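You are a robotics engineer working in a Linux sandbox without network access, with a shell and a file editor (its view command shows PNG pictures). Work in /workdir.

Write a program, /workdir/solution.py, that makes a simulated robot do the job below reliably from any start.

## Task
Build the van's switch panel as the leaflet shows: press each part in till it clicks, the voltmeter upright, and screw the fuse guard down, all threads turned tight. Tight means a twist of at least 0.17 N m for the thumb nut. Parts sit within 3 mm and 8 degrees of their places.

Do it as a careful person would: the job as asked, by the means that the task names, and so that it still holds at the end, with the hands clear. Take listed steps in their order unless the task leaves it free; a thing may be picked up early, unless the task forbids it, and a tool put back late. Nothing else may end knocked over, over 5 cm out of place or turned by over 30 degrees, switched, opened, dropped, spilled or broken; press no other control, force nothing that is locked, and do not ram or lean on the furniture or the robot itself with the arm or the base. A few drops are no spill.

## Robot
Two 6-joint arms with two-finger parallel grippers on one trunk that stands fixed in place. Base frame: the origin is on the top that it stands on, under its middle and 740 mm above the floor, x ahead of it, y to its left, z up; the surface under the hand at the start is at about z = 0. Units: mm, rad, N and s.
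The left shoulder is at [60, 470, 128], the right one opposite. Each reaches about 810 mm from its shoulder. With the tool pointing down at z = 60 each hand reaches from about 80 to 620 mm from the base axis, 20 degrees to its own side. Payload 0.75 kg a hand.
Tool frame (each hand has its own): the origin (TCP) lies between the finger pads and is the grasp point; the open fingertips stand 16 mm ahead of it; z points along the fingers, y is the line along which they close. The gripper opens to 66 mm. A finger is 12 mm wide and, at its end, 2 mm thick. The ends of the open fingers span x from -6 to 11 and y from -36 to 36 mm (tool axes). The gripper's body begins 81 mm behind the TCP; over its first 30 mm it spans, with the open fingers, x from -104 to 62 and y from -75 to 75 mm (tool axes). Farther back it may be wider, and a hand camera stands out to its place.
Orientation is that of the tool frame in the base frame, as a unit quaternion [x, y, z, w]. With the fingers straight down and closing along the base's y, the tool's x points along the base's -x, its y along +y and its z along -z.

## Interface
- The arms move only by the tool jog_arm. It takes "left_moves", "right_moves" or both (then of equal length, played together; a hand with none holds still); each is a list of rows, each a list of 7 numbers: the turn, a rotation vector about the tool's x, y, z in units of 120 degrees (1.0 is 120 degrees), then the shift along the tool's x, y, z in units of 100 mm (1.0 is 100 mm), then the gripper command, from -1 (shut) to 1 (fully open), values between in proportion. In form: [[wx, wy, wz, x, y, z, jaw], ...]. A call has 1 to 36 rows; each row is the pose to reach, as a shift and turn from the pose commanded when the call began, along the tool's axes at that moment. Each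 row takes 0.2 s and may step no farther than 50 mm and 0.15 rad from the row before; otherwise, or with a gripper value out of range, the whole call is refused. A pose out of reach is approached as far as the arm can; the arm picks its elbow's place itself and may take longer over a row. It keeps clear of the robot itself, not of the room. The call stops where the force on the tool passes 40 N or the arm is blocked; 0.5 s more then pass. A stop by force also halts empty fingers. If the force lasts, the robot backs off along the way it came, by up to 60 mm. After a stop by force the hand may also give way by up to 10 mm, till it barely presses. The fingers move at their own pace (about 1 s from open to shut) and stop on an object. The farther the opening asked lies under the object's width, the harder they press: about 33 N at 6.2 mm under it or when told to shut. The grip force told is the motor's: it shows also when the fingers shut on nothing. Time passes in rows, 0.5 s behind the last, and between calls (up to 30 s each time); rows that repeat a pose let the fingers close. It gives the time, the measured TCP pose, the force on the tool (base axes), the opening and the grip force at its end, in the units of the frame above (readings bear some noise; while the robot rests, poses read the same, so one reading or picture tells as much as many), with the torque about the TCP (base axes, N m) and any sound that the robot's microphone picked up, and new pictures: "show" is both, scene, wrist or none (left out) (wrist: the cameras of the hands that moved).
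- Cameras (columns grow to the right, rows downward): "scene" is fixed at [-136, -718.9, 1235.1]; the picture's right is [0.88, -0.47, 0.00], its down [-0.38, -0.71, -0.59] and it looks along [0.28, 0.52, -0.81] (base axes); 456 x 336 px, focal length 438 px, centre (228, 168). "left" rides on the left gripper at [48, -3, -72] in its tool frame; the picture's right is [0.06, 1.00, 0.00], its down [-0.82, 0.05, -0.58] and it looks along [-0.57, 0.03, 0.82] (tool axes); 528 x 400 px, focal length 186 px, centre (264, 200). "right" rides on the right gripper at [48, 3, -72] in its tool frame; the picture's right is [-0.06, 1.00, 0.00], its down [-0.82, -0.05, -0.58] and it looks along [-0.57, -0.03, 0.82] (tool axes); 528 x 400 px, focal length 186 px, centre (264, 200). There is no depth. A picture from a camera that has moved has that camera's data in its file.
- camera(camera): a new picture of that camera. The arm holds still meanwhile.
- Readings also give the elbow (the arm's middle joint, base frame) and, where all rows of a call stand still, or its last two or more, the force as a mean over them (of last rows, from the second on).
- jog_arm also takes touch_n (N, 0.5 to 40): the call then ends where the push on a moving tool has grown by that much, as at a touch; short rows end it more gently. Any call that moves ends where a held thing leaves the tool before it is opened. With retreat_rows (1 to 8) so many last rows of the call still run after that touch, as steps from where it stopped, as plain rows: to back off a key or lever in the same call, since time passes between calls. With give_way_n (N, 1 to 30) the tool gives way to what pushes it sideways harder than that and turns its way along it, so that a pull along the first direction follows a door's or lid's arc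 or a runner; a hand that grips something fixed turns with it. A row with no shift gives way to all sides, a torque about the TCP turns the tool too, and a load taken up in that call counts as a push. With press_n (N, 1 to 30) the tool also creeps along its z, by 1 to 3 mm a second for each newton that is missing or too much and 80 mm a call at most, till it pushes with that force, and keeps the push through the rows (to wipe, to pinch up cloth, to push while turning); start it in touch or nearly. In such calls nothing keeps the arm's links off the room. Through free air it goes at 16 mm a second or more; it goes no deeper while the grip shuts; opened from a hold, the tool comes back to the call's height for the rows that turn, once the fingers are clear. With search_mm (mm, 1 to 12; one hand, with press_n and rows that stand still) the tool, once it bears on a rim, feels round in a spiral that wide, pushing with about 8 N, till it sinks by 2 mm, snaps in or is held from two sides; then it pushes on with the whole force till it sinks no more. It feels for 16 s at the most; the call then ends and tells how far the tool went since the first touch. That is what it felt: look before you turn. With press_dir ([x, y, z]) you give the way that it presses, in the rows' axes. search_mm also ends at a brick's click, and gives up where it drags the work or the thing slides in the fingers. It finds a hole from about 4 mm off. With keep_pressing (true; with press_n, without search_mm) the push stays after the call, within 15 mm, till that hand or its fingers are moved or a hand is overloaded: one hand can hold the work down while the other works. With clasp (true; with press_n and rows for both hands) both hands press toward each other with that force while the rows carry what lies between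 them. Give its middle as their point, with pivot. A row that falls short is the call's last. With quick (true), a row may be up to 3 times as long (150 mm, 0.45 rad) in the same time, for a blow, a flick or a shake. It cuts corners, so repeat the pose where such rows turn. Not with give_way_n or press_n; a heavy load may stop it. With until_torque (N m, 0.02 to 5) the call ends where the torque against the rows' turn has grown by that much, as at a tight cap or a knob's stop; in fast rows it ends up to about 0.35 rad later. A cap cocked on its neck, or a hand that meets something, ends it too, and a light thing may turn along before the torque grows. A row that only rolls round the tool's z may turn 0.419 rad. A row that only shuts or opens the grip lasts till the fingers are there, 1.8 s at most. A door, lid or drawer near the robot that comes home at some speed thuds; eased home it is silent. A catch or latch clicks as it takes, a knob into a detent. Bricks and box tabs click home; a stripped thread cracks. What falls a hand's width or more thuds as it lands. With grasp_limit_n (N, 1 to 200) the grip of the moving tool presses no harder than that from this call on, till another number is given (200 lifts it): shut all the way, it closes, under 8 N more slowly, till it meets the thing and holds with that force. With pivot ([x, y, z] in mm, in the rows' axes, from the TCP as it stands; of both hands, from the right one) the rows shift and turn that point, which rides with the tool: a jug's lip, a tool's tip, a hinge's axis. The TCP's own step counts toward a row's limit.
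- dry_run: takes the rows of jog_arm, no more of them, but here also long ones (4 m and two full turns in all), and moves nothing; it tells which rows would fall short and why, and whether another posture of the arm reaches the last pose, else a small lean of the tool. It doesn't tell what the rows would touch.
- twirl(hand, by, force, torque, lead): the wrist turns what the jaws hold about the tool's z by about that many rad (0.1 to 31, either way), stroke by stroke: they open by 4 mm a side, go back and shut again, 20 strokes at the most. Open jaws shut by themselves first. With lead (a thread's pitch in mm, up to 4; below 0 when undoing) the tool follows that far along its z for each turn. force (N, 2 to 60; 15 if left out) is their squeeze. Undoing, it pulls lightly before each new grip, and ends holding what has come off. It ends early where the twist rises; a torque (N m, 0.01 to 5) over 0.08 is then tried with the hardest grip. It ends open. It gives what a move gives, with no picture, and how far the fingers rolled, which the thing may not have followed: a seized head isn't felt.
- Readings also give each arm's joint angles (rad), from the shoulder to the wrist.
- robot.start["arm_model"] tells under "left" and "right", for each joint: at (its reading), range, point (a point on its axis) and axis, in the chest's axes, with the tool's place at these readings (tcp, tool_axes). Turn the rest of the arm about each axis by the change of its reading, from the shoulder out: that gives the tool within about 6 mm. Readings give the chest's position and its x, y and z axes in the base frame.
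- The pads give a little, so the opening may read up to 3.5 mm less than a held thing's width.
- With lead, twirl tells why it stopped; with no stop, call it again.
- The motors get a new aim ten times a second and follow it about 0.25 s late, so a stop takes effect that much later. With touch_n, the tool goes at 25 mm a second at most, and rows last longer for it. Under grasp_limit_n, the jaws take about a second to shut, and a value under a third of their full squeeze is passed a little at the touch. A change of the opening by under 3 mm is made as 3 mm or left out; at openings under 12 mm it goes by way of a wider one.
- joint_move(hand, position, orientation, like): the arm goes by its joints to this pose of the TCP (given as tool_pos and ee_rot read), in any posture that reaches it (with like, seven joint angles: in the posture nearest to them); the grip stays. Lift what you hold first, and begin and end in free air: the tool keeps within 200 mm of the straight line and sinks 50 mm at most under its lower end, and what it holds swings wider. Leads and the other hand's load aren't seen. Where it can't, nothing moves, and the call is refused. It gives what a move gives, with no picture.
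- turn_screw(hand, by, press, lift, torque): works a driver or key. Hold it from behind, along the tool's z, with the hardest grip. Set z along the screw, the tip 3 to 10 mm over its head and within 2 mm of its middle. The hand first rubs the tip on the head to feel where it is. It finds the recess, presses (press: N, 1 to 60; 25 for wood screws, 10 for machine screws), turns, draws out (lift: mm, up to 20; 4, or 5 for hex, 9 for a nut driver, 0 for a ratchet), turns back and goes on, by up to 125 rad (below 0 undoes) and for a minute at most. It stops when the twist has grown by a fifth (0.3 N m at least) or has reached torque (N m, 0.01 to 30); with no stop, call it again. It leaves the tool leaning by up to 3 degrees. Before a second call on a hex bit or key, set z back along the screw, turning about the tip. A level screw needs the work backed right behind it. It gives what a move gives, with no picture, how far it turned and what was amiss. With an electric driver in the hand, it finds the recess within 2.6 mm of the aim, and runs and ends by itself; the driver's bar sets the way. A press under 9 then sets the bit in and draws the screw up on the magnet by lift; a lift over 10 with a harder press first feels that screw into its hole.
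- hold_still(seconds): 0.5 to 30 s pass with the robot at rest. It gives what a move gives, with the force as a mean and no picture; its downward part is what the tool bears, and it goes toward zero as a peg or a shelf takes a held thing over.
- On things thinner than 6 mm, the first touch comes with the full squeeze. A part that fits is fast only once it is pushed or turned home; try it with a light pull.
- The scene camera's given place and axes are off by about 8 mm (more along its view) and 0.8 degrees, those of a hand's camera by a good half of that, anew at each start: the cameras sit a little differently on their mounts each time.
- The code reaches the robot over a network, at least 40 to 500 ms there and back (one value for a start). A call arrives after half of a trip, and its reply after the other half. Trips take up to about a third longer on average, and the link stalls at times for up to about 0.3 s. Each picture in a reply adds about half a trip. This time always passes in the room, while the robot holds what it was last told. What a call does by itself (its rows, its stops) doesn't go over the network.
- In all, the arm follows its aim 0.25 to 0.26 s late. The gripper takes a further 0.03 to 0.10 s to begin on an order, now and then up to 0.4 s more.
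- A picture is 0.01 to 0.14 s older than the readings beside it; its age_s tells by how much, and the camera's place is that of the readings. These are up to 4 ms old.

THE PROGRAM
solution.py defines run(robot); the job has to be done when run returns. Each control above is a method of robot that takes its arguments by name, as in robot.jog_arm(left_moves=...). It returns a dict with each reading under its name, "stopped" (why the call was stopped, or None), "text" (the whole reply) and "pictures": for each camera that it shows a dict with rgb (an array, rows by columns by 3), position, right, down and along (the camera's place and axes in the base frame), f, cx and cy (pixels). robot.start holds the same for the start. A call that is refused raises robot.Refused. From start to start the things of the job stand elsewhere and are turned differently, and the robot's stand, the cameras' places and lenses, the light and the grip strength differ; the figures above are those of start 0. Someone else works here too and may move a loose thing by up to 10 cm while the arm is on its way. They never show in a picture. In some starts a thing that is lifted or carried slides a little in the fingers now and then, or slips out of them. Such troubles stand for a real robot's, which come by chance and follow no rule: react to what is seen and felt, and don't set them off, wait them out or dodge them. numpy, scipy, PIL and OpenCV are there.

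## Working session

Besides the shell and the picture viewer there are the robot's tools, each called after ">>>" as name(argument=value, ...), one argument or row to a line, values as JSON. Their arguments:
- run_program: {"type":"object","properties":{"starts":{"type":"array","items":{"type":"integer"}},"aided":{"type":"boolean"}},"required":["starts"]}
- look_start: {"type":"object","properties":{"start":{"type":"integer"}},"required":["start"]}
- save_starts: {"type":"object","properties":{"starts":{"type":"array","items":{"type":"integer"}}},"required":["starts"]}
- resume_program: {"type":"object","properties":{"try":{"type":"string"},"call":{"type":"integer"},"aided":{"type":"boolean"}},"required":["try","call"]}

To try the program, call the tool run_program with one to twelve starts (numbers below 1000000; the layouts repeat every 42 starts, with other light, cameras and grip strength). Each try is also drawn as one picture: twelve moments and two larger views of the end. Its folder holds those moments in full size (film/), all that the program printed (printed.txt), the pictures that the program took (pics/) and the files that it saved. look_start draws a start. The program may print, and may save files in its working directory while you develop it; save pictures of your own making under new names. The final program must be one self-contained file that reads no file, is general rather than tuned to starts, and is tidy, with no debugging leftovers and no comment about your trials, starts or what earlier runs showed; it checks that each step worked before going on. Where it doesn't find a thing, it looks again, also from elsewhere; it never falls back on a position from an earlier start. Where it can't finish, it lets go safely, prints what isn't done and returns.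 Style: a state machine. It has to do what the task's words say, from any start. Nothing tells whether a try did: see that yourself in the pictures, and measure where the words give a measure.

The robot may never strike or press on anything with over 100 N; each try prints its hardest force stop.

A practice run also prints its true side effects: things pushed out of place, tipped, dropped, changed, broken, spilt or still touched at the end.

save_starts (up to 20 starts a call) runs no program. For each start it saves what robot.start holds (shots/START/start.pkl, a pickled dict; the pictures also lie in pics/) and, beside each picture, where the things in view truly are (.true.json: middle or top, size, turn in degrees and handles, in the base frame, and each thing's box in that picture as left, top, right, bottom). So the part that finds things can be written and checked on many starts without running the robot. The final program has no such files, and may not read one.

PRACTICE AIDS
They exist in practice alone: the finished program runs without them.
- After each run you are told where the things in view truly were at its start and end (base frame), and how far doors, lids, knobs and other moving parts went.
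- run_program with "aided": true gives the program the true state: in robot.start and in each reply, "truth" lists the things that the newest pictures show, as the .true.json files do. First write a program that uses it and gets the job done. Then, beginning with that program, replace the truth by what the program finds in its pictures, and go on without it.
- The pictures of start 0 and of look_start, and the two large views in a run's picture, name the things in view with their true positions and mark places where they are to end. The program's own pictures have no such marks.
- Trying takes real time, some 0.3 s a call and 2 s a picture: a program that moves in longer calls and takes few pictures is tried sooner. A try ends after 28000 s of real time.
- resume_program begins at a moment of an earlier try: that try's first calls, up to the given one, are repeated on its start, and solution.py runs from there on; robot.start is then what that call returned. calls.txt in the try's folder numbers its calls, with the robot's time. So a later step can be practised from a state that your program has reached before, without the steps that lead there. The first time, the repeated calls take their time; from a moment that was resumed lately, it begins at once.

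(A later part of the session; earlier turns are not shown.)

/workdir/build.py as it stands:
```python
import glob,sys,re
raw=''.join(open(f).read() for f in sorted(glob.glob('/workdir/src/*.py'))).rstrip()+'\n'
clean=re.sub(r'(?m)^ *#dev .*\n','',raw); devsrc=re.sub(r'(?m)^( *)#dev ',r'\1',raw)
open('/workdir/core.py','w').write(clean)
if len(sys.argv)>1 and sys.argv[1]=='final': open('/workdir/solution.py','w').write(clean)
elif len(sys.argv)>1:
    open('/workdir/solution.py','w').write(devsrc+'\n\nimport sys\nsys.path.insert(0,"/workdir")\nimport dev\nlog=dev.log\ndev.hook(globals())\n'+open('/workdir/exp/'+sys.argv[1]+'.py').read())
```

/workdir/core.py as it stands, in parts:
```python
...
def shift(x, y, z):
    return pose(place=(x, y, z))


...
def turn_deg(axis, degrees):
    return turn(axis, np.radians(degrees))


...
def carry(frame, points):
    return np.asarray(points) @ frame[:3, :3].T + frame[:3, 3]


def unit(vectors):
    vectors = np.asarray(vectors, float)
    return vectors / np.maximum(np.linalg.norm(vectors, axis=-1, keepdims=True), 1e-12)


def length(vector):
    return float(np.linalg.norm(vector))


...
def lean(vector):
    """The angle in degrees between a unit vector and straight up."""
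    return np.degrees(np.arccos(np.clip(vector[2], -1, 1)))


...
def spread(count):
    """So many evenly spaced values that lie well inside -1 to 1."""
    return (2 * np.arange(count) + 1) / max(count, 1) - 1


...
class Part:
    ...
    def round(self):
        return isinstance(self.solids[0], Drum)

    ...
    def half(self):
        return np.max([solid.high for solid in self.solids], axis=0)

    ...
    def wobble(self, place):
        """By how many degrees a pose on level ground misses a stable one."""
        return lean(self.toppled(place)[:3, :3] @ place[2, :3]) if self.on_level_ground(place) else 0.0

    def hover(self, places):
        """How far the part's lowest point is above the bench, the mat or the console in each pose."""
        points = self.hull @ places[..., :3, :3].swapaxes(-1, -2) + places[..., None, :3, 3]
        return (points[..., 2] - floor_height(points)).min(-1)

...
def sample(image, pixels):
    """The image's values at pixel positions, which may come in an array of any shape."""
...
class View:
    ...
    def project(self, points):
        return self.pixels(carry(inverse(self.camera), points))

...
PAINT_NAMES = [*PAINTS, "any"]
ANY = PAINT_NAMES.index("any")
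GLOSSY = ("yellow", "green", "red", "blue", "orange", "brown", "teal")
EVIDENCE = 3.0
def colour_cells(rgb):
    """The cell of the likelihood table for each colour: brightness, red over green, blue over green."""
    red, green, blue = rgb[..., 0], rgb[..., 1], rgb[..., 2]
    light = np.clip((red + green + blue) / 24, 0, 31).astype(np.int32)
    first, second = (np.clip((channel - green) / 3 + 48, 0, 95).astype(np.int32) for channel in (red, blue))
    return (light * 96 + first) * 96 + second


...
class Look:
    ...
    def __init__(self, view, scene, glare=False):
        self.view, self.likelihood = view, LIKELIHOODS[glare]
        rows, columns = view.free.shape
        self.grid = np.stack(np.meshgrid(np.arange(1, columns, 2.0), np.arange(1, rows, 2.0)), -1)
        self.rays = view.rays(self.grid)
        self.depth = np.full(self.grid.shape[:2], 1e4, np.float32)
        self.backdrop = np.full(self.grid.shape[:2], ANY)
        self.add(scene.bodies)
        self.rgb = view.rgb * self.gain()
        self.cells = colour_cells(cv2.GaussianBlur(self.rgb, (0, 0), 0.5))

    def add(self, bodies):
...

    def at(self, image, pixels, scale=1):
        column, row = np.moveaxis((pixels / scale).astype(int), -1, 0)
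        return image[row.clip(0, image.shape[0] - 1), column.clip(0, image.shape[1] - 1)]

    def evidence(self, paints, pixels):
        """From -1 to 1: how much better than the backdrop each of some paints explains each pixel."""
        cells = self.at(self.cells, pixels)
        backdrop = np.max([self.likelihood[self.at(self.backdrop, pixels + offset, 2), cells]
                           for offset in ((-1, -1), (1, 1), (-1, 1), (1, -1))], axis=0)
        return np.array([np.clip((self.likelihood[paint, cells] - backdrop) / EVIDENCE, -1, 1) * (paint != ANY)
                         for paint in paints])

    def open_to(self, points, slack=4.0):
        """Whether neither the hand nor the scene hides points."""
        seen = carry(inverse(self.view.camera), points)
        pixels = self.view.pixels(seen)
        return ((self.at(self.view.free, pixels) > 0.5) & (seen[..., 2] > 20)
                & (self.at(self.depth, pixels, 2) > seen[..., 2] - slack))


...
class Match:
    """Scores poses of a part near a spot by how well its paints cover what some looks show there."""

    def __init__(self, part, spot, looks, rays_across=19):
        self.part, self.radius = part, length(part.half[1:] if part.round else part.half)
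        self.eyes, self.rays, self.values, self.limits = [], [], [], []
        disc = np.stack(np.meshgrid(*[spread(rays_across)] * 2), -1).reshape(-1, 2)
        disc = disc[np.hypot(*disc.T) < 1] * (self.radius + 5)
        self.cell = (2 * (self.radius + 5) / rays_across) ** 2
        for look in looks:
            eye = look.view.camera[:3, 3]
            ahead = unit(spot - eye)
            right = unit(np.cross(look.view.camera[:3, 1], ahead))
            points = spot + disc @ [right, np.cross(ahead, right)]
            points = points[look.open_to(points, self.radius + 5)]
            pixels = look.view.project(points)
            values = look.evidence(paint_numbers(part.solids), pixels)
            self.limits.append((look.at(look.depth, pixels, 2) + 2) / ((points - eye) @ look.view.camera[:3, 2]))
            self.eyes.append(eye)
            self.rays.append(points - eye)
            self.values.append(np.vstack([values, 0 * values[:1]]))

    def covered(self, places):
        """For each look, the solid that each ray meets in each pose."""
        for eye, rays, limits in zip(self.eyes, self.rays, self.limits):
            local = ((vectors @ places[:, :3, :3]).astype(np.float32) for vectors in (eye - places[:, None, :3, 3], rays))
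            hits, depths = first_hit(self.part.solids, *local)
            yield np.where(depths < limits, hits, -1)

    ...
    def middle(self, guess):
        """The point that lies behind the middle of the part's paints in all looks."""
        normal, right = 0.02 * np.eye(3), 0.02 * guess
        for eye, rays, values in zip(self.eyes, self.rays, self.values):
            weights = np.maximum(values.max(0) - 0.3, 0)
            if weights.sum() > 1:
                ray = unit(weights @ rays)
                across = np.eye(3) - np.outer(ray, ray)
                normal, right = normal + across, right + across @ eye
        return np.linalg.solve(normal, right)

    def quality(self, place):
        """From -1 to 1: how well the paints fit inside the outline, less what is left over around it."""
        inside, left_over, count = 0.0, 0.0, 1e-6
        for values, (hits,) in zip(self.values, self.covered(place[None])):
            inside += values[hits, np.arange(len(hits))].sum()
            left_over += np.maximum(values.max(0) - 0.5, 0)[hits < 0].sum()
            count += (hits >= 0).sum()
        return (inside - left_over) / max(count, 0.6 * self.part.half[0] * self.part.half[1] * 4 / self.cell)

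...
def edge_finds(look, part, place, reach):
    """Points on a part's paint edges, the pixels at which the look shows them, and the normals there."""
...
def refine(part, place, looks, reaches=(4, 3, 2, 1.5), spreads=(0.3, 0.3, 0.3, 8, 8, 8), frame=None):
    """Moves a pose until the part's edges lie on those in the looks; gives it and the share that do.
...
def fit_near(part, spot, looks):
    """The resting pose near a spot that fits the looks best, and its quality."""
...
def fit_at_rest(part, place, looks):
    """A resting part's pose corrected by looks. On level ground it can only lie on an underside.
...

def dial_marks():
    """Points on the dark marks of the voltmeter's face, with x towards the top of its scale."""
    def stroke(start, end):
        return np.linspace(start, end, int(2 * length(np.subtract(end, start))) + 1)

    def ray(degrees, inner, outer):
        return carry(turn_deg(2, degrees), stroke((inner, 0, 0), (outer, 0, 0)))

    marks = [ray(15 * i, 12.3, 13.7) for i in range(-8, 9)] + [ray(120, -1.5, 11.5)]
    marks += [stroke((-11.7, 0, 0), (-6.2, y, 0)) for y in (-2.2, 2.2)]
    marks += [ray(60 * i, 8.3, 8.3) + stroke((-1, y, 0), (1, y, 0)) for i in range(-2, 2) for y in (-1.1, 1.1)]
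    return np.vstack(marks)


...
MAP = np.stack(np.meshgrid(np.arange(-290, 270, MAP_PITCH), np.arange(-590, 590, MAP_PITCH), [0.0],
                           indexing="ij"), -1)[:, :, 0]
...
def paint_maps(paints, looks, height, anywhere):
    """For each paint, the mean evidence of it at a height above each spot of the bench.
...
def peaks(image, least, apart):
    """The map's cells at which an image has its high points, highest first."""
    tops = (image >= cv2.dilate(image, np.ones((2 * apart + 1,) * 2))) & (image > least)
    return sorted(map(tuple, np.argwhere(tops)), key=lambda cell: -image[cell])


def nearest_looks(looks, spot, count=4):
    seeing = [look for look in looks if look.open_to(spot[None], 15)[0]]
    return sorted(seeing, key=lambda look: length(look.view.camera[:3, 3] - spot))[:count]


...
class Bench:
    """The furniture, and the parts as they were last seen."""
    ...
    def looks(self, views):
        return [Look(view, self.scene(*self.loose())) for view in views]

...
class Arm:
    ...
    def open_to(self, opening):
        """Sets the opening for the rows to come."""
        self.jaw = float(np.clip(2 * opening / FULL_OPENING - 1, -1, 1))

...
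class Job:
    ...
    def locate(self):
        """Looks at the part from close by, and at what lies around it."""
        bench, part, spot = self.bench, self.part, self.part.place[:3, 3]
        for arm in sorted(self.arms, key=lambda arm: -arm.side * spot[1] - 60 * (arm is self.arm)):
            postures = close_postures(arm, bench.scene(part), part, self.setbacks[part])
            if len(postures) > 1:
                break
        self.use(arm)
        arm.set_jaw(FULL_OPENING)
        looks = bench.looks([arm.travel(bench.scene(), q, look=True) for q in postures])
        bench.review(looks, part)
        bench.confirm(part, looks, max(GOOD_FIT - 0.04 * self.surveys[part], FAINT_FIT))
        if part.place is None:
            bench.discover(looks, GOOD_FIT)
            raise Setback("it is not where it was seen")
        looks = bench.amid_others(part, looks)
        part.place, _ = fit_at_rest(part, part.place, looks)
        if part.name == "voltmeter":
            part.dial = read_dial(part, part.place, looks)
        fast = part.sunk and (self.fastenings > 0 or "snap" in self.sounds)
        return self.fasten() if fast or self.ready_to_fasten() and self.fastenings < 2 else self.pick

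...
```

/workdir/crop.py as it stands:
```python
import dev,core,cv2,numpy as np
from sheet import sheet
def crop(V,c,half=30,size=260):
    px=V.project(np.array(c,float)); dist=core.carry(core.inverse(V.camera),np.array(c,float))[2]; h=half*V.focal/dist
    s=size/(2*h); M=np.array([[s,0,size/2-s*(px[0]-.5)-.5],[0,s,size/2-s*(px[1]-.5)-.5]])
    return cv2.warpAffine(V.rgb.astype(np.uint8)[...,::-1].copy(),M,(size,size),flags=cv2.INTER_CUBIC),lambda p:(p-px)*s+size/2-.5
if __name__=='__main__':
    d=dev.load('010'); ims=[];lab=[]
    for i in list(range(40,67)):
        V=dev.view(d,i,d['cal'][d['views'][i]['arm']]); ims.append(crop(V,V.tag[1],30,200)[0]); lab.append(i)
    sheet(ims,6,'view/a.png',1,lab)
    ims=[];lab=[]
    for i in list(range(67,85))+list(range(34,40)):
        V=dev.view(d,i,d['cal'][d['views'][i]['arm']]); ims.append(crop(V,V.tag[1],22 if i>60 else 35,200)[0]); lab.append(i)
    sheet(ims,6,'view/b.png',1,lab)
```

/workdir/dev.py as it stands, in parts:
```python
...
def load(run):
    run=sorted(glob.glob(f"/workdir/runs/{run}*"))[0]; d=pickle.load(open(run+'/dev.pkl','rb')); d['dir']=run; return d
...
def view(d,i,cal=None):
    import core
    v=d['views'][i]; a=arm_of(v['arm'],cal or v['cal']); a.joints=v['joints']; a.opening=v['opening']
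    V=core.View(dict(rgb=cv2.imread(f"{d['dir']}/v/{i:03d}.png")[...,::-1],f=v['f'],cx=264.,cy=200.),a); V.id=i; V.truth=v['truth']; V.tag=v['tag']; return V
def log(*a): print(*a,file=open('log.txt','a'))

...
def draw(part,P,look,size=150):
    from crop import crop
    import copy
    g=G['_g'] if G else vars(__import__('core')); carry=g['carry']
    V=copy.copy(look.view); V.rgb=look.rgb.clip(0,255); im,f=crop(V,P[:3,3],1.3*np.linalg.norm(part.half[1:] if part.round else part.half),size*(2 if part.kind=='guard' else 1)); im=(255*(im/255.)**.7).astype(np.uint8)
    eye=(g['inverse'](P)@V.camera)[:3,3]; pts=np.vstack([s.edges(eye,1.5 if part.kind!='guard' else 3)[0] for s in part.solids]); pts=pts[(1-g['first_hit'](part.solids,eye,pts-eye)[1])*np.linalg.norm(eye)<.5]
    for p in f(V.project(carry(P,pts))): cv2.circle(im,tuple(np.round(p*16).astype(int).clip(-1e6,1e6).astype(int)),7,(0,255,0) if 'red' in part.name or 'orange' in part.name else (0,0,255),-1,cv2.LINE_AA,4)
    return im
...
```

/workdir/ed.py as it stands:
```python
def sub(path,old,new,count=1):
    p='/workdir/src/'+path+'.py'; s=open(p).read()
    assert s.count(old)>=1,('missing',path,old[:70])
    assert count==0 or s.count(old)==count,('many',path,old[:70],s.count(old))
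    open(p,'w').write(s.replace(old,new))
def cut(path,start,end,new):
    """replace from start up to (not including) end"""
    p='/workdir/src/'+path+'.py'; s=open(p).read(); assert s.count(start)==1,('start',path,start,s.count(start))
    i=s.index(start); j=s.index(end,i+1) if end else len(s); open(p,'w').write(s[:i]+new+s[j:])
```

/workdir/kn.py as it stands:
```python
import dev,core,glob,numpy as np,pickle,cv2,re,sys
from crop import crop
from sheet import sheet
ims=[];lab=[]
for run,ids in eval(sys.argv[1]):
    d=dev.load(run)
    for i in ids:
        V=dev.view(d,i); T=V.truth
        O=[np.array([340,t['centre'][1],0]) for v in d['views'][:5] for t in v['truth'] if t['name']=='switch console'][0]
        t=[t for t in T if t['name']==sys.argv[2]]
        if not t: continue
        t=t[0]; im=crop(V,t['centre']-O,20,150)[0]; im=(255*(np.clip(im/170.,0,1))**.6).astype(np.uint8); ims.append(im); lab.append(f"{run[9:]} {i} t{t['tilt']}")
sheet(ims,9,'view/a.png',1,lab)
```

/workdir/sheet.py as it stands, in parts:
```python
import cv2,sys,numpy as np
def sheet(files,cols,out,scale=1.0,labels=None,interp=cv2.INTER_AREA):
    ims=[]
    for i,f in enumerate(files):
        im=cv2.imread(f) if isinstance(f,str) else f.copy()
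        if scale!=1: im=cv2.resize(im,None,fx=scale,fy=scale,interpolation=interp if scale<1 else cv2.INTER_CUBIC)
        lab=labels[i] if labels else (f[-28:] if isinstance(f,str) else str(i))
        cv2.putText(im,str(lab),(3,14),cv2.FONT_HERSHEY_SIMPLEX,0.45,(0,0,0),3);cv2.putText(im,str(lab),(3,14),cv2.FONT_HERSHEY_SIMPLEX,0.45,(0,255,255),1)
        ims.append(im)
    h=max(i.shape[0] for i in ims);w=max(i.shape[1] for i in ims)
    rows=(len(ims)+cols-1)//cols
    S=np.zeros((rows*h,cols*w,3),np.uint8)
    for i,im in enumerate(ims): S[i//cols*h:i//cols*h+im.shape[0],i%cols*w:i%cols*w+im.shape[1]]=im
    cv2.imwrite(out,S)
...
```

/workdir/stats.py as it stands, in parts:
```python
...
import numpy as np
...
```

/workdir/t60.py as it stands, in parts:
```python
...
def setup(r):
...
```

View /workdir/view/a.png

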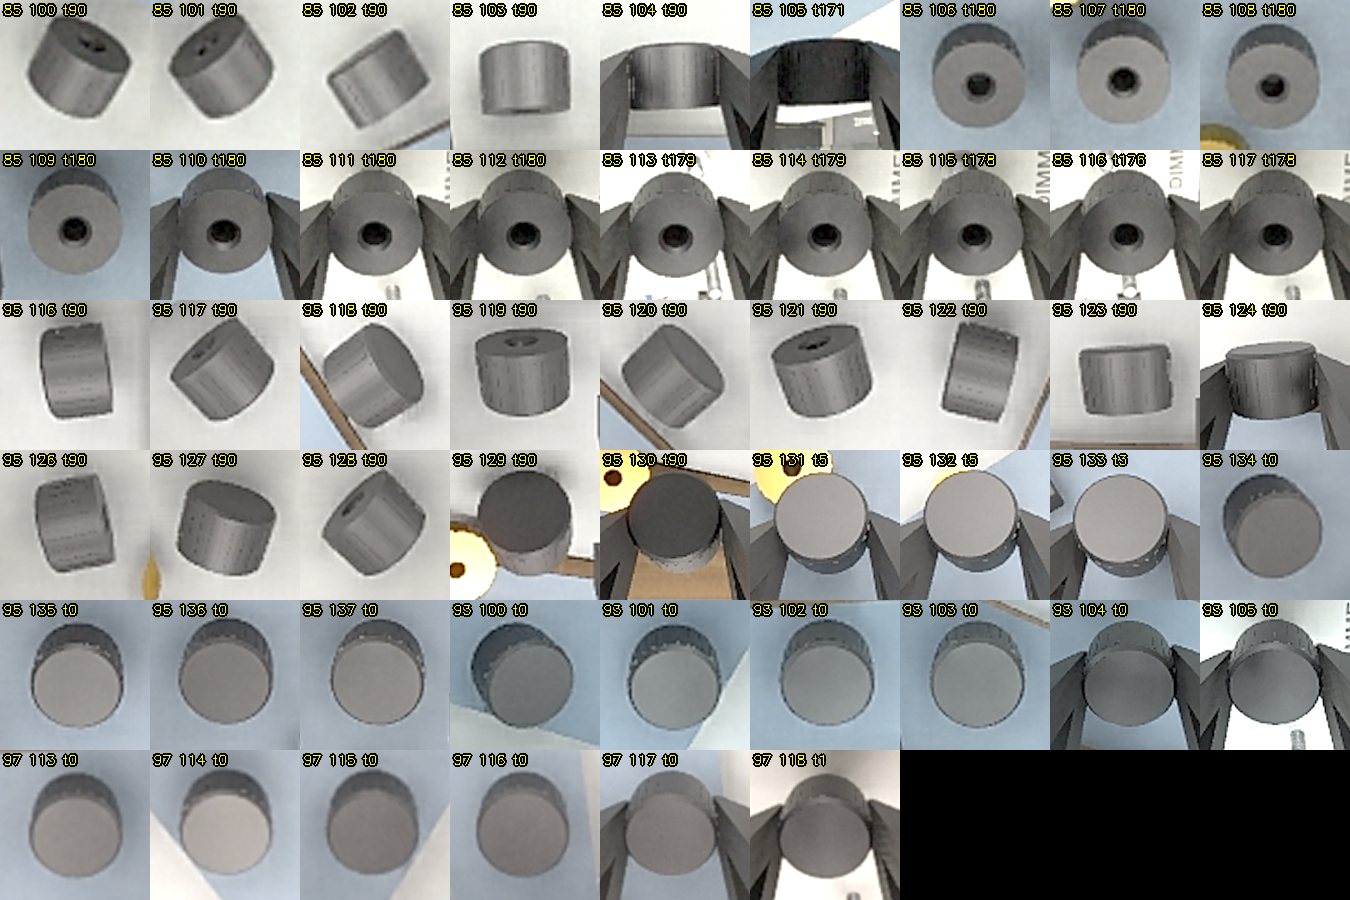

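```bash
cd /workdir && cat t60.py; cat > t80.py <<'E'
import dev,core,numpy as np,cv2,sys
from core import *
from crop import crop
from sheet import sheet
d=dev.load('041_start96'); spot=np.array([127,240,11.5])
cal=d['views'][39]['cal']; b=Bench(np.array([-336,21,-1.5]))
views=[dev.view(d,i) for i in range(20,40)]; looks=b.looks(views)
ims=[];lab=[]
for L in looks:
    if length(L.view.camera[:3,3]-spot)<480 and L.at(L.view.free,L.view.project(spot[None]))[0]>.5:
        px=L.view.project(spot[None]); V=L.view; V.rgb=L.rgb.clip(0,255)
        ims.append(crop(V,spot,30,200)[0]); lab.append(f"{V.id} {L.open_to(spot[None])[0]} {PAINT_NAMES[L.at(L.backdrop,px,2)[0]]} {L.evidence([PAINT_NAMES.index('orange')],px)[0,0]:.1f}")
sheet(ims,6,'view/a.png',1,lab)
part=[p for p in b.parts if p.name=='orange fuse'][0]
for h in (4,10):
    m=cv2.GaussianBlur(paint_maps(['orange'],looks,h,False).max(0).clip(0),(0,0),9.5/2/4)
    near=np.linalg.norm(MAP[...,:2]-spot[:2],axis=-1)<12; print(h,m[near].max(),[(MAP[c][:2].tolist(),round(m[c],2)) for c in peaks(m,.05,4)[:8]])
print(fit_near(part,spot,nearest_looks(looks,spot)))
E
python3 t80.py
```

```text
"""survey test on runs: t60.py run_start ..."""
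import os; os.environ['OMP_NUM_THREADS']='1'
from core import *
import dev,time,sys,glob,pickle
from stats import things
def cy_of(s,d):
    for T in [things(s)]+[v['truth'] or [] for v in d['views']]:
        c=[t['centre'][1] for t in T if t['name'] in('switch console','switch kit board')]
        if c: return c[0]
def setup(r):
    d=pickle.load(open(f'runs/{r}/dev.pkl','rb')); d['dir']=f'runs/{r}'; s=int(r.split('start')[1]); O=np.array([340,cy_of(s,d),0])
    vs=[v for v in d['views'] if v['tag']==' survey']; B=Bench(np.mean([[v for v in vs if v['arm']==a][0]['cal'][2] for a in('left','right')],axis=0))
    T={}
    for v in vs[::-1]:
        for t in v['truth']:
            if t['name'] in dev.NAMES.values() and not any(k[0]==t['name'] and length(np.subtract(k[1],t['centre']))<8 for k in T): T[(t['name'],tuple(t['centre']))]=t
    return d,O,B,vs,T
def test(r):
    d,O,B,vs,T=setup(r); t0=time.time()
    looks=B.looks([dev.view(d,v['id']) for v in vs])
    log=[]; c0=B.candidates
    def cand(p,l): f=c0(p,l); log.extend(f); return f
    B.candidates=cand; B.discover(looks,GOOD_FIT)
    s=f'{r} {time.time()-t0:.0f}s '; used=set(); low=[]
    for p in B.parts:
        nm=dev.NAMES.get(p.kind,dev.NAMES.get(p.name)); ks=[k for k in T if k[0]==nm]
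        if p.place is None: s+=f'\n   LOST {p.name} '+str([((k[1]-O).tolist(),T[k]['tilt'],round(max([f[0] for f in log if f[1] is p and length(f[2][:3,3]-k[1]+O)<15],default=-9),2)) for k in ks if not any(o.place is not None and length(o.place[:3,3]-k[1]+O)<12 for o in B.parts)]); continue
        k=min(ks,key=lambda k:length(k[1]-O-p.place[:3,3]),default=None)
        e=p.place[:3,3]-(k[1]-O) if k else np.ones(3)*999; q=[f[0] for f in log if f[2] is p.place] or [fit_guard(p,p.place,looks)[1]]; riv=[f[0] for f in log if f[1] is p and not any(length(f[2][:3,3]-kk[1]+O)<25 for kk in T)]
        if length(e)>7 or abs(lean(p.place[:3,2])-T[k]['tilt'])>14 or k in used: s+=f"\n   OFF {p.name} at {p.place[:3,3].round()} by {e.round()} {lean(p.place[:3,2]):.0f} {T[k]['tilt'] if k else None} q{q[0]:.2f}"
        elif q[0]<0.42 or max(riv,default=0)>q[0]-0.15: low.append(f"{p.name} {q[0]:.2f}"+(f"({max(riv):.2f})" if riv else ''))
        used.add(k)
        if p.kind=='guard': L=nearest_looks(looks,p.place[:3,3],3); top=carry(p.place,[(x,y,9) for x in range(-80,81,8) for y in(-6,6)]); low.append('tint %.2f'%np.mean([l.evidence([PAINT_NAMES.index('clear')],l.view.project(top)).mean() for l in L]))
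    return s.replace('s ','s '+', '.join(low),1)
if __name__=='__main__':
    from multiprocessing import Pool
    R=[os.path.basename(os.path.dirname(x)) for a in sys.argv[1:] for x in sorted(glob.glob(f'runs/{a}/dev.pkl'))]
    with Pool(2) as P:
        for s in P.imap(test,R): print(s,flush=True)
4 0.1563952138492981 [([98.0, 318.0], np.float64(0.46)), ([22.0, -398.0], np.float64(0.26)), ([122.0, 238.0], np.float64(0.16)), ([-54.0, -270.0], np.float64(0.14)), ([-74.0, 242.0], np.float64(0.07))]
10 0.08738317648228945 [([98.0, 318.0], np.float64(0.31)), ([18.0, -398.0], np.float64(0.25)), ([-74.0, 242.0], np.float64(0.1)), ([-54.0, -270.0], np.float64(0.09)), ([138.0, 238.0], np.float64(0.09))]
(array([[ -0.61,   0.26,  -0.75, 138.26],
       [  0.61,   0.76,  -0.24, 237.35],
       [  0.5 ,  -0.6 ,  -0.62,  10.21],
       [  0.  ,   0.  ,   0.  ,   1.  ]]), np.float64(-0.6261985871799066))
```

View /workdir/view/a.png

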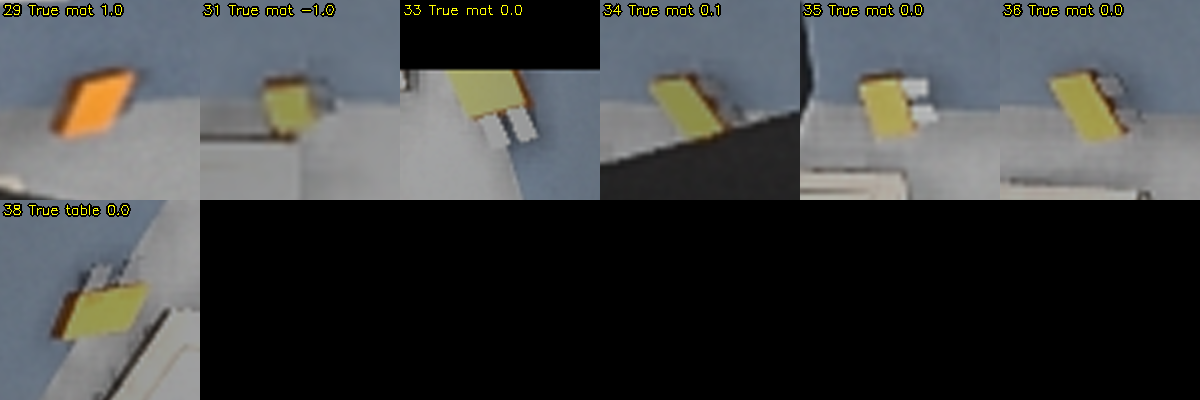

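```bash
cd /workdir && cat > t81.py <<'E'
import dev,core,numpy as np,cv2,sys
from core import *
from sheet import sheet
d=dev.load('041_start96'); spot=np.array([127,242,13.5]); b=Bench(np.array([-336,21,-1.5]))
ims=[]
for i in (29,31,34,35,36,38):
    V=dev.view(d,i); L=b.looks([V])[0]; px=V.project(spot[None]); print(i,sample(V.rgb,px),sample(L.rgb,px),'mat',sample(V.rgb,V.project(np.array([[100,250,9.]]))),'table',sample(V.rgb,V.project(np.array([[140,280,0.]]))))
    ims.append(V.rgb[...,::-1].astype(np.uint8))
sheet(ims,3,'view/a.png',1,[29,31,34,35,36,38])
E
python3 t81.py
```

```text
29 [[232.12 152.06  72.06]] [[234.81 155.21  71.81]] mat [[100.12 111.12 131.07]] table [[145.57 144.31 148.2 ]]
31 [[236.   226.1  139.12]] [[136.06 131.06  81.03]] mat [[180.31 201.   224.25]] table [[198.05 210.61 227.77]]
34 [[245.16 222.12 133.22]] [[135.16 123.5   74.73]] mat [[183.9  204.64 228.88]] table [[71.88 71.66 70.62]]
35 [[221.97 200.81 132.69]] [[152.27 138.91  92.24]] mat [[152.84 169.91 191.76]] table [[205.69 205.69 205.25]]
36 [[245.19 211.08 125.02]] [[156.3  135.28  80.54]] mat [[164.88 183.59 203.62]] table [[210.46 209.89 209.29]]
38 [[250.23 245.17 138.45]] [[149.86 147.39  83.59]] mat [[173.64 192.42 214.42]] table [[216.49 223.06 233.2 ]]
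```

View /workdir/view/a.png

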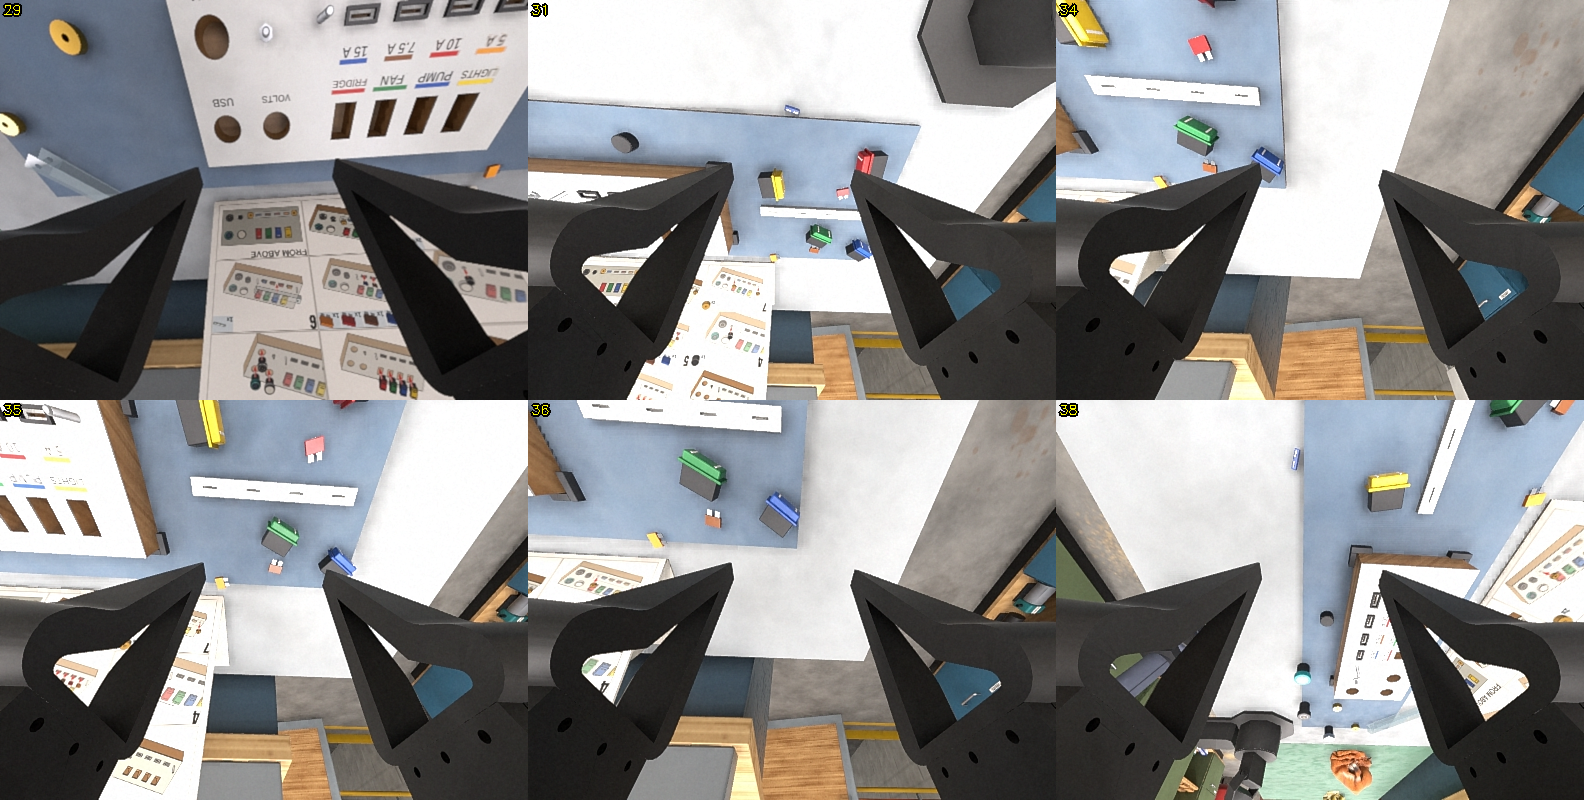

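```bash
cd /workdir; cat > t82.py <<'E'
import os; os.environ['OMP_NUM_THREADS']='1'
from t60 import *
def f(r):
    try: d,O,B,vs,T=setup(r)
    except Exception as e: return None
    out={}
    for a in('left','right'):
        g=[]
        for v in [v for v in vs if v['arm']==a][:10:2]:
            V=dev.view(d,v['id']); L=B.looks([V])[0]; m=L.backdrop==PAINT_NAMES.index('mat'); m&=sample(V.free,L.grid)>.99; m&=np.hypot(*(L.grid-V.centre).transpose(2,0,1))<170
            if m.sum()>200: g.append(int(112*255/np.median(sample(V.rgb,L.grid)[m][:,1])))
        out[a]=g
    return r,out
if __name__=='__main__':
    from multiprocessing import Pool
    R=[os.path.basename(os.path.dirname(x)) for a in sys.argv[1:] for x in sorted(glob.glob(f'runs/{a}/dev.pkl'))]
    with Pool(2) as P: res=[x for x in P.map(f,R) if x]
    rows=sorted((np.median(g),r,a,g) for r,o in res for a,g in o.items() if g)
    print([int(x[0]) for x in rows])
    for x in rows[:10]+rows[-4:]: print(x[1:])
E
python3 t82.py "022*" "027*" "029*" "030*" "041*"
```

```text
[193, 197, 202, 202, 203, 204, 206, 214, 218, 219, 220, 222, 235, 238, 239, 243, 244, 245, 246, 248, 249, 249, 254, 256, 259, 259, 261, 261, 262, 264, 265, 268, 268, 270, 270, 273, 274, 275, 276, 277]
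('022_start10', 'right', [208, 188, 184, 193, 194])
('027_start10', 'right', [214, 198, 190, 186, 197])
('022_start5', 'right', [229, 192, 181, 202, 208])
('027_start10', 'left', [218, 174, 196, 202, 216])
('027_start38', 'right', [203, 202, 191, 212, 207])
('022_start5', 'left', [220, 192, 193, 212, 204])
('022_start10', 'left', [223, 197, 206, 202, 222])
('022_start0', 'left', [219, 186, 208, 214, 222])
('022_start0', 'right', [225, 218, 215, 196, 219])
('027_start8', 'right', [231, 215, 219, 207, 231])
('022_start8', 'left', [274, 243, 273, 295, 292])
('022_start4', 'left', [303, 280, 275, 273, 259])
('022_start1', 'left', [276, 251, 270, 297, 277])
('027_start3', 'left', [277, 226, 262, 317, 289])
```

```bash
cd /workdir && sed -i 's/for T in \[things(s)\]/for T in [things(s%42)]/' t60.py && python3 t82.py "029*" "030*" "041*"; python3 - <<'E'
import pickle,glob,numpy as np
out=[]
for f in glob.glob('/workdir/shots/*/start.pkl'):
    d=pickle.load(open(f,'rb'))
    for c in('left','right'):
        im=np.asarray(d['pictures'][c]['rgb']); out.append((round(float((im[:170].min(2)>235).mean()),2),f.split('/')[-2],c))
print(sorted(out)[::-1][:12])
E
```

```text
[160, 193, 196, 199, 208, 208, 213, 213, 213, 219, 222, 222, 224, 224, 224, 228, 228, 234, 235, 235, 235, 237, 238, 239, 242, 243, 244, 244, 244, 244, 246, 247, 247, 248, 249, 250, 251, 255, 255, 257, 258, 259, 260, 262, 263, 263, 265, 265, 266, 268, 270, 274, 275, 275, 286, 286, 289, 295, 296, 296, 301, 305]
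('041_start96', 'left', [160, 151, 156, 182, 168])
('029_start46', 'right', [221, 206, 186, 193, 190])
('041_start98', 'right', [220, 196, 187, 178, 204])
('030_start56', 'right', [215, 190, 199, 205, 194])
('029_start71', 'right', [267, 199, 210, 187, 208])
('030_start71', 'right', [268, 199, 210, 186, 208])
('029_start69', 'right', [247, 213, 210, 191, 228])
('030_start56', 'left', [227, 194, 196, 224, 213])
('041_start96', 'right', [220, 221, 205, 199, 213])
('041_start102', 'right', [251, 207, 212, 219, 242])
('029_start77', 'left', [349, 277, 295, 296, 347])
('030_start53', 'left', [296, 277, 274, 307, 310])
('030_start57', 'left', [326, 283, 277, 301, 305])
('030_start51', 'left', [318, 298, 305, 294, 309])
[(0.25, '23', 'right'), (0.22, '35', 'left'), (0.16, '34', 'right'), (0.16, '29', 'left'), (0.15, '31', 'right'), (0.14, '10', 'left'), (0.13, '22', 'right'), (0.11, '5', 'right'), (0.11, '27', 'right'), (0.1, '0', 'right'), (0.08, '0', 'left'), (0.06, '8', 'right')]
```

```bash
cd /workdir && grep -n "\.cells" src/*.py; (python3 t60.py "041*" > t60_before.txt 2>&1); python3 - <<'E'
from ed import *
sub('e_find','''        self.cells = colour_cells(cv2.GaussianBlur(self.rgb, (0, 0), 0.5))
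''','''        self.cells = self.possible_cells()
''')
sub('e_find','''    def at(self, image, pixels, scale=1):''','''    def possible_cells(self):
        """Each pixel's colour cell, and those that it would have if its red had been cut off by overexposure."""
        red, green, blue = cv2.split(cv2.GaussianBlur(self.rgb, (0, 0), 0.5))
        cut_off = (self.view.rgb[..., 0] > 212) & (red > blue + 25)
        return np.array([colour_cells(np.dstack([np.maximum(red, level * cut_off), green, blue])) for level in (0, 190, 235)])

    def at(self, image, pixels, scale=1):''')
sub('e_find','''        cells = self.at(self.cells, pixels)
        backdrop = np.max([self.likelihood[self.at(self.backdrop, pixels + offset, 2), cells]
                           for offset in ((-1, -1), (1, 1), (-1, 1), (1, -1))], axis=0)
        return np.array([np.clip((self.likelihood[paint, cells] - backdrop) / EVIDENCE, -1, 1) * (paint != ANY)
                         for paint in paints])
''','''        cells = np.array([self.at(layer, pixels) for layer in self.cells])
        backdrop = np.max([self.likelihood[self.at(self.backdrop, pixels + offset, 2), cells]
                           for offset in ((-1, -1), (1, 1), (-1, 1), (1, -1))], axis=(0, 1))
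        return np.array([np.clip((self.likelihood[paint, cells].max(0) - backdrop) / EVIDENCE, -1, 1) * (paint != ANY)
                         for paint in paints])
''')
E
python3 build.py full; python3 t60.py "041*" > t60_after.txt 2>&1; cat t60_before.txt; echo; cat t60_after.txt
```

```text
src/e_find.py:87:        self.cells = colour_cells(cv2.GaussianBlur(self.rgb, (0, 0), 0.5))
src/e_find.py:134:        cells = self.at(self.cells, pixels)
041_start102 25s tint 0.63
   OFF right nut at [-137. -212.   20.] by [-1.  0.  4.] 159 0 q0.55
041_start106 27s guard 0.37, tint 0.41
041_start107 25s tint 0.72
041_start85 25s tint 0.87
041_start93 23s tint 0.55
041_start95 28s tint 0.90
041_start96 22s guard 0.41, tint 0.41
   LOST orange fuse [([127.0, 240.0, 12.0], 90, np.float64(-0.05))]
041_start97 24s tint 0.89
041_start98 24s tint 0.92
041_start99 27s tint 0.91

041_start102 24s tint 0.63
   OFF right nut at [-137. -212.   20.] by [-1.  0.  4.] 159 0 q0.55
041_start106 26s guard 0.37, tint 0.41
041_start107 23s tint 0.72
041_start85 24s tint 0.87
041_start93 24s tint 0.55
041_start95 29s tint 0.90
041_start96 24s guard 0.41, tint 0.41
   LOST orange fuse [([127.0, 240.0, 12.0], 90, np.float64(0.25))]
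041_start97 25s tint 0.89
041_start98 26s tint 0.92
041_start99 28s tint 0.91
```

```bash
cd /workdir && cat > t83.py <<'E'
from t60 import *
import copy
from crop import crop
from sheet import sheet
d,O,B,vs,T=setup('041_start96'); spot=np.array([127,240,11.5]); part=[p for p in B.parts if p.name=='orange fuse'][0]
ims=[];lab=[]
for ids in (range(20,40),range(116,136),range(136,156),range(156,174)):
    looks=nearest_looks(B.looks([dev.view(d,i) for i in ids]),spot)
    place,q=fit_near(part,spot,looks); print(place[:3,3],lean(place[:3,2]),q,Match(part,spot,looks,36).quality(place),part.hover(place),[l.view.id for l in looks])
    for L in looks:
        ims.append(dev.draw(part,place,L)); lab.append(L.view.id)
        g=np.stack(np.meshgrid(np.arange(528.)+.5,np.arange(400.)+.5),-1); e=L.evidence([PAINT_NAMES.index('orange')],g)[0]
        V=copy.copy(L.view); V.rgb=np.dstack([127+127*e]*3); ims.append(crop(V,place[:3,3],1.3*length(part.half),150)[0]); lab.append('')
sheet(ims,8,'view/a.png',1,lab)
E
python3 t83.py
```

```text
[128.02 240.26  11.92] 88.74580636838559 0.25217346109929145 0.43640423154868346 0.7405448581499119 [35, 33, 36, 38]
[128.11 240.19  11.68] 87.97901212927478 0.2771664705918771 0.4299789801034207 0.46532845960188673 [129, 131, 132, 134]
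[128.24 239.99  12.94] 99.70260311786416 0.07929179351707416 0.2898227524607707 -0.5424328528539473 [141, 145, 143, 136]
[132.96 236.38  14.3 ] 117.40520719066177 -0.05820752257926516 0.1317188448609907 -1.8464734291821792 [169, 173, 167, 171]
```

View /workdir/view/a.png

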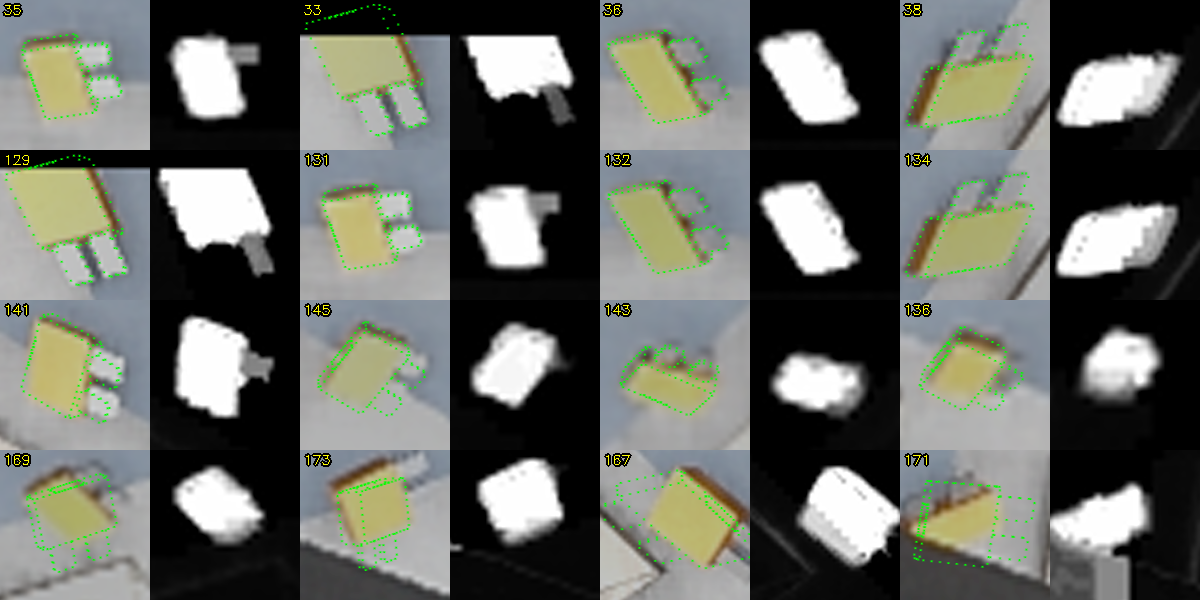

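```bash
cd /workdir && cat > t83.py <<'E'
from t60 import *
d,O,B,vs,T=setup('041_start96'); spot=np.array([127,240,11.5]); part=[p for p in B.parts if p.name=='orange fuse'][0]
looks=nearest_looks(B.looks([dev.view(d,i) for i in range(20,40)]),spot)
place,q=fit_near(part,spot,looks); p2,e=refine(part,place,looks); print(q,e,Match(part,spot,looks,36).quality(p2),part.hover(p2),part.wobble(p2))
for L in looks:
    f=edge_finds(L,part,place,1.5); err=((f[1]-L.view.project(carry(place,f[0])))*f[2]).sum(1); print(L.view.id,len(f[0]),f[3],np.round(np.percentile(abs(err),[25,50,75]),2), Match(part,spot,[L],36).quality(place))
    M=Match(part,spot,[L],36); (h,),=M.covered(place[None]); v=M.values[0]; print([(int((h==i).sum()),round(float(v[i][h==i].mean()),2)) for i in range(4) if (h==i).any()],np.maximum(v.max(0)-.5,0)[h<0].sum(), np.maximum(v-.5,0)[:,h<0].sum(1))
E
python3 t83.py
```

```text
0.25217346109929145 0.5349747594562313 0.43401788039051437 0.7860636269275716 0.0
35 57 82 [0.12 0.34 0.48] 0.5019085782827769
[(222, 0.8), (32, 0.91), (31, -0.52)] 47.92457 [ 2.28  0.   45.64 45.64  0.  ]
33 32 51 [0.1  0.16 0.37] 0.45947717790365583
[(136, 0.87), (32, 0.91), (31, -0.58)] 38.6282 [ 0.07  0.   38.56 38.56  0.  ]
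36 65 78 [0.17 0.31 0.5 ] 0.6039626611028867
[(212, 0.86), (32, 0.17), (32, -0.0)] 21.649813 [ 1.07  0.   20.58 20.58  0.  ]
38 41 75 [0.1  0.19 0.55] 0.16058519087751413
[(195, 0.77), (30, 0.33), (27, -0.11)] 116.68222 [  0.15   0.   116.53 116.53   0.  ]
```

```bash
cd /workdir && python3 - <<'E'
from ed import *
sub('e_find','''        self.eyes, self.rays, self.values, self.limits = [], [], [], []
''','''        self.eyes, self.rays, self.values, self.traces, self.limits = [], [], [], [], []
        coloured = np.array([[solid.paint in (*GLOSSY, "brass")] for solid in part.solids])
''')
sub('e_find','''            self.values.append(np.vstack([values, 0 * values[:1]]))
''','''            self.values.append(np.vstack([values, 0 * values[:1]]))
            self.traces.append((values * (coloured | (look.at(look.backdrop, pixels, 2) != ANY))).max(0))
''')
sub('e_find','''    """Scores poses of a part near a spot by how well its paints cover what some looks show there."""
''','''    """Scores poses of a part near a spot by how well its paints cover what some looks show there.

    Its "traces" are the signs of any of its paints; against unknown things, greys are no such sign.
    """
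''')
sub('e_find','''        for eye, rays, values in zip(self.eyes, self.rays, self.values):
            weights = np.maximum(values.max(0) - 0.3, 0)
''','''        for eye, rays, traces in zip(self.eyes, self.rays, self.traces):
            weights = np.maximum(traces - 0.3, 0)
''')
sub('e_find','''        for values, (hits,) in zip(self.values, self.covered(place[None])):
            inside += values[hits, np.arange(len(hits))].sum()
            left_over += np.maximum(values.max(0) - 0.5, 0)[hits < 0].sum()
''','''        for values, traces, (hits,) in zip(self.values, self.traces, self.covered(place[None])):
            inside += values[hits, np.arange(len(hits))].sum()
            left_over += np.maximum(traces - 0.5, 0)[hits < 0].sum()
''')
sub('e_find','''def dial_marks():''','''def bore_down(part, place, looks):
    """The knob's pose, turned over if its bore shows as a dark spot at the wrong end."""
    ring = np.array([(np.cos(angle), np.sin(angle), 0) for angle in np.pi * spread(16)])
    votes = 0.01 * place[2, 2]
    for look, end in itertools.product(looks, (-1, 1)):
        face = place @ shift(0, 0, end * part.half[2])
        facing = end * unit(look.view.camera[:3, 3] - face[:3, 3]) @ face[:3, 2]
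        middle, rim = (carry(face, np.vstack([radius * ring for radius in radii])) for radii in ((1, 2, 3), (6.5, 8)))
        if facing > 0.25 and look.open_to(middle).all():
            inner, outer = (sample(look.rgb, look.view.project(points)).mean(1) for points in (middle, rim))
            darker = 1 - np.percentile(inner, 20) / np.median(outer)
            #dev log('bore', look.view.id, end, round(facing, 2), round(darker, 2))
            votes -= end * facing * np.clip(darker - 0.15, -0.1, 0.3)
    return place if votes >= 0 else place @ turn_deg(0, 180)


def dial_marks():''')
sub('j_job','''        part.place, _ = fit_at_rest(part, part.place, looks)
''','''        part.place, _ = fit_at_rest(part, part.place, looks)
        if part.kind == "knob":
            part.place = bore_down(part, part.place, looks)
''')
E
python3 build.py full; cat t64.py | head -30; cat t62.py | head -50
```

```text
import dev,core,numpy as np
from core import *
G=dict(vars(core)); G['Exp']=core.Job
def job_at(run,call): return dev.unpickle(f'runs/{run}/m/{call}.pkl',None,G)['job']
def selfgap(arm,q):
    fr=arm.linkage.frames(q); H=moved(fr[-1],np.vstack([BODY_BALLS,finger_pair(66)]))
    up=carry(fr[1],[(0,0,z) for z in range(0,301,20)]); g=np.linalg.norm(H[:,None,:3]-up,axis=2)-H[:,3:]
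    i,j=np.unravel_index(g.argmin(),g.shape); loc=carry(inverse(fr[0]),H[:,:3]); 
    col=np.hypot(np.hypot(loc[:,0],loc[:,1]),np.maximum(loc[:,2],0))-H[:,3]; k=col.argmin()
    return f"upper {g.min():.0f} at z{j*20} ball {np.vstack([BODY_BALLS,finger_pair(66)])[i].round()} | column {col.min():.0f} {loc[k].round()} ball {np.vstack([BODY_BALLS,finger_pair(66)])[k].round()}"
if __name__=='__main__':
  for run,call in (('027_start7',906),('027_start7',912),('027_start38',1139),('027_start38',1147)):
    j=job_at(run,call); a=j.arms[0]; print(run,call,'now',a.joints,selfgap(a,a.joints))
    qs=close_postures(a,j.bench.scene(j.part),j.part)
    for q in qs[:1]:
        print('  goal',q,selfgap(a,q))
        for t in (.2,.4,.6,.8): print('     ',t,selfgap(a,a.joints+(q-a.joints)*t))
  from stats import things
  L=[]
  for s in range(42):
    for t in things(s):
        if t['name'] in dev.NAMES.values(): L.append((round(np.hypot(t['centre'][0]-60,abs(t['centre'][1])-470)),s,t['name'][:6],t['centre'],t['tilt']))
  print(*sorted(L)[:10],sep='\n'); C=np.array([l[3] for l in L]); print(C.min(0),C.max(0))
"""in-hand fuse fits of runs: caches cases"""
import os; os.environ['OMP_NUM_THREADS']='1'
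import dev,core,glob,pickle,re,sys,numpy as np,cv2
from core import *
def cases(run,kinds=('hand',),kind='fuse'):
    d=pickle.load(open(f'runs/{run}/dev.pkl','rb')); d['dir']='runs/'+run; marks=sorted(int(os.path.basename(f)[:-4]) for f in glob.glob(d['dir']+'/m/*.pkl')); st=''
    G=dict(vars(core)); G['Exp']=core.Job
    for line in open(d['dir']+'/log.txt'):
        if line.startswith('=='): st=line
        m=re.match(r'(\w+) v(\d+) q (\S+).*truth \[(.*)\] yaw (\S+) tilt (\S+)',line)
        if not m or m[1] not in kinds or kind not in st: continue
        i=int(m[2]); call=d['views'][i]['call']; c=max(x for x in marks if x<call)
        job=dev.unpickle(f"{d['dir']}/m/{c}.pkl",None,G)['job']; V=dev.view(d,i)
        part=job.part; fresh=[p for p in kit() if p.name==part.name][0]; fresh.place=part.place
        job.bench.fixed=furniture(np.mean([a.base for a in job.arms],axis=0))
        prior=V.tool@inverse(job.grasp.tool) if m[1]=='hand' else part.place
        yield dict(run=run,i=i,part=fresh,prior=prior,V=V,scene=job.bench.scene(part),c=np.array(m[4].split(),float),tilt=float(m[6]),yaw=float(m[5]),q=float(m[3]),state=st.split()[1],kind=m[1])
RUNS=[os.path.basename(os.path.dirname(x)) for x in sorted(glob.glob('runs/027*/dev.pkl'))]
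if __name__=='__main__':
    from sheet import sheet
    ims=[];names=[]
    for r in RUNS:
        for c in cases(r):
            if c['state']=='insert':
                L=Look(c['V'],c['scene'],True); ims.append(dev.draw(c['part'],c['prior'],L,190)); names.append(f"{r[9:]}/{c['i']} q{c['q']} t{c['tilt']:.0f}")
    sheet(ims,8,'view/a.png',1,names)
```

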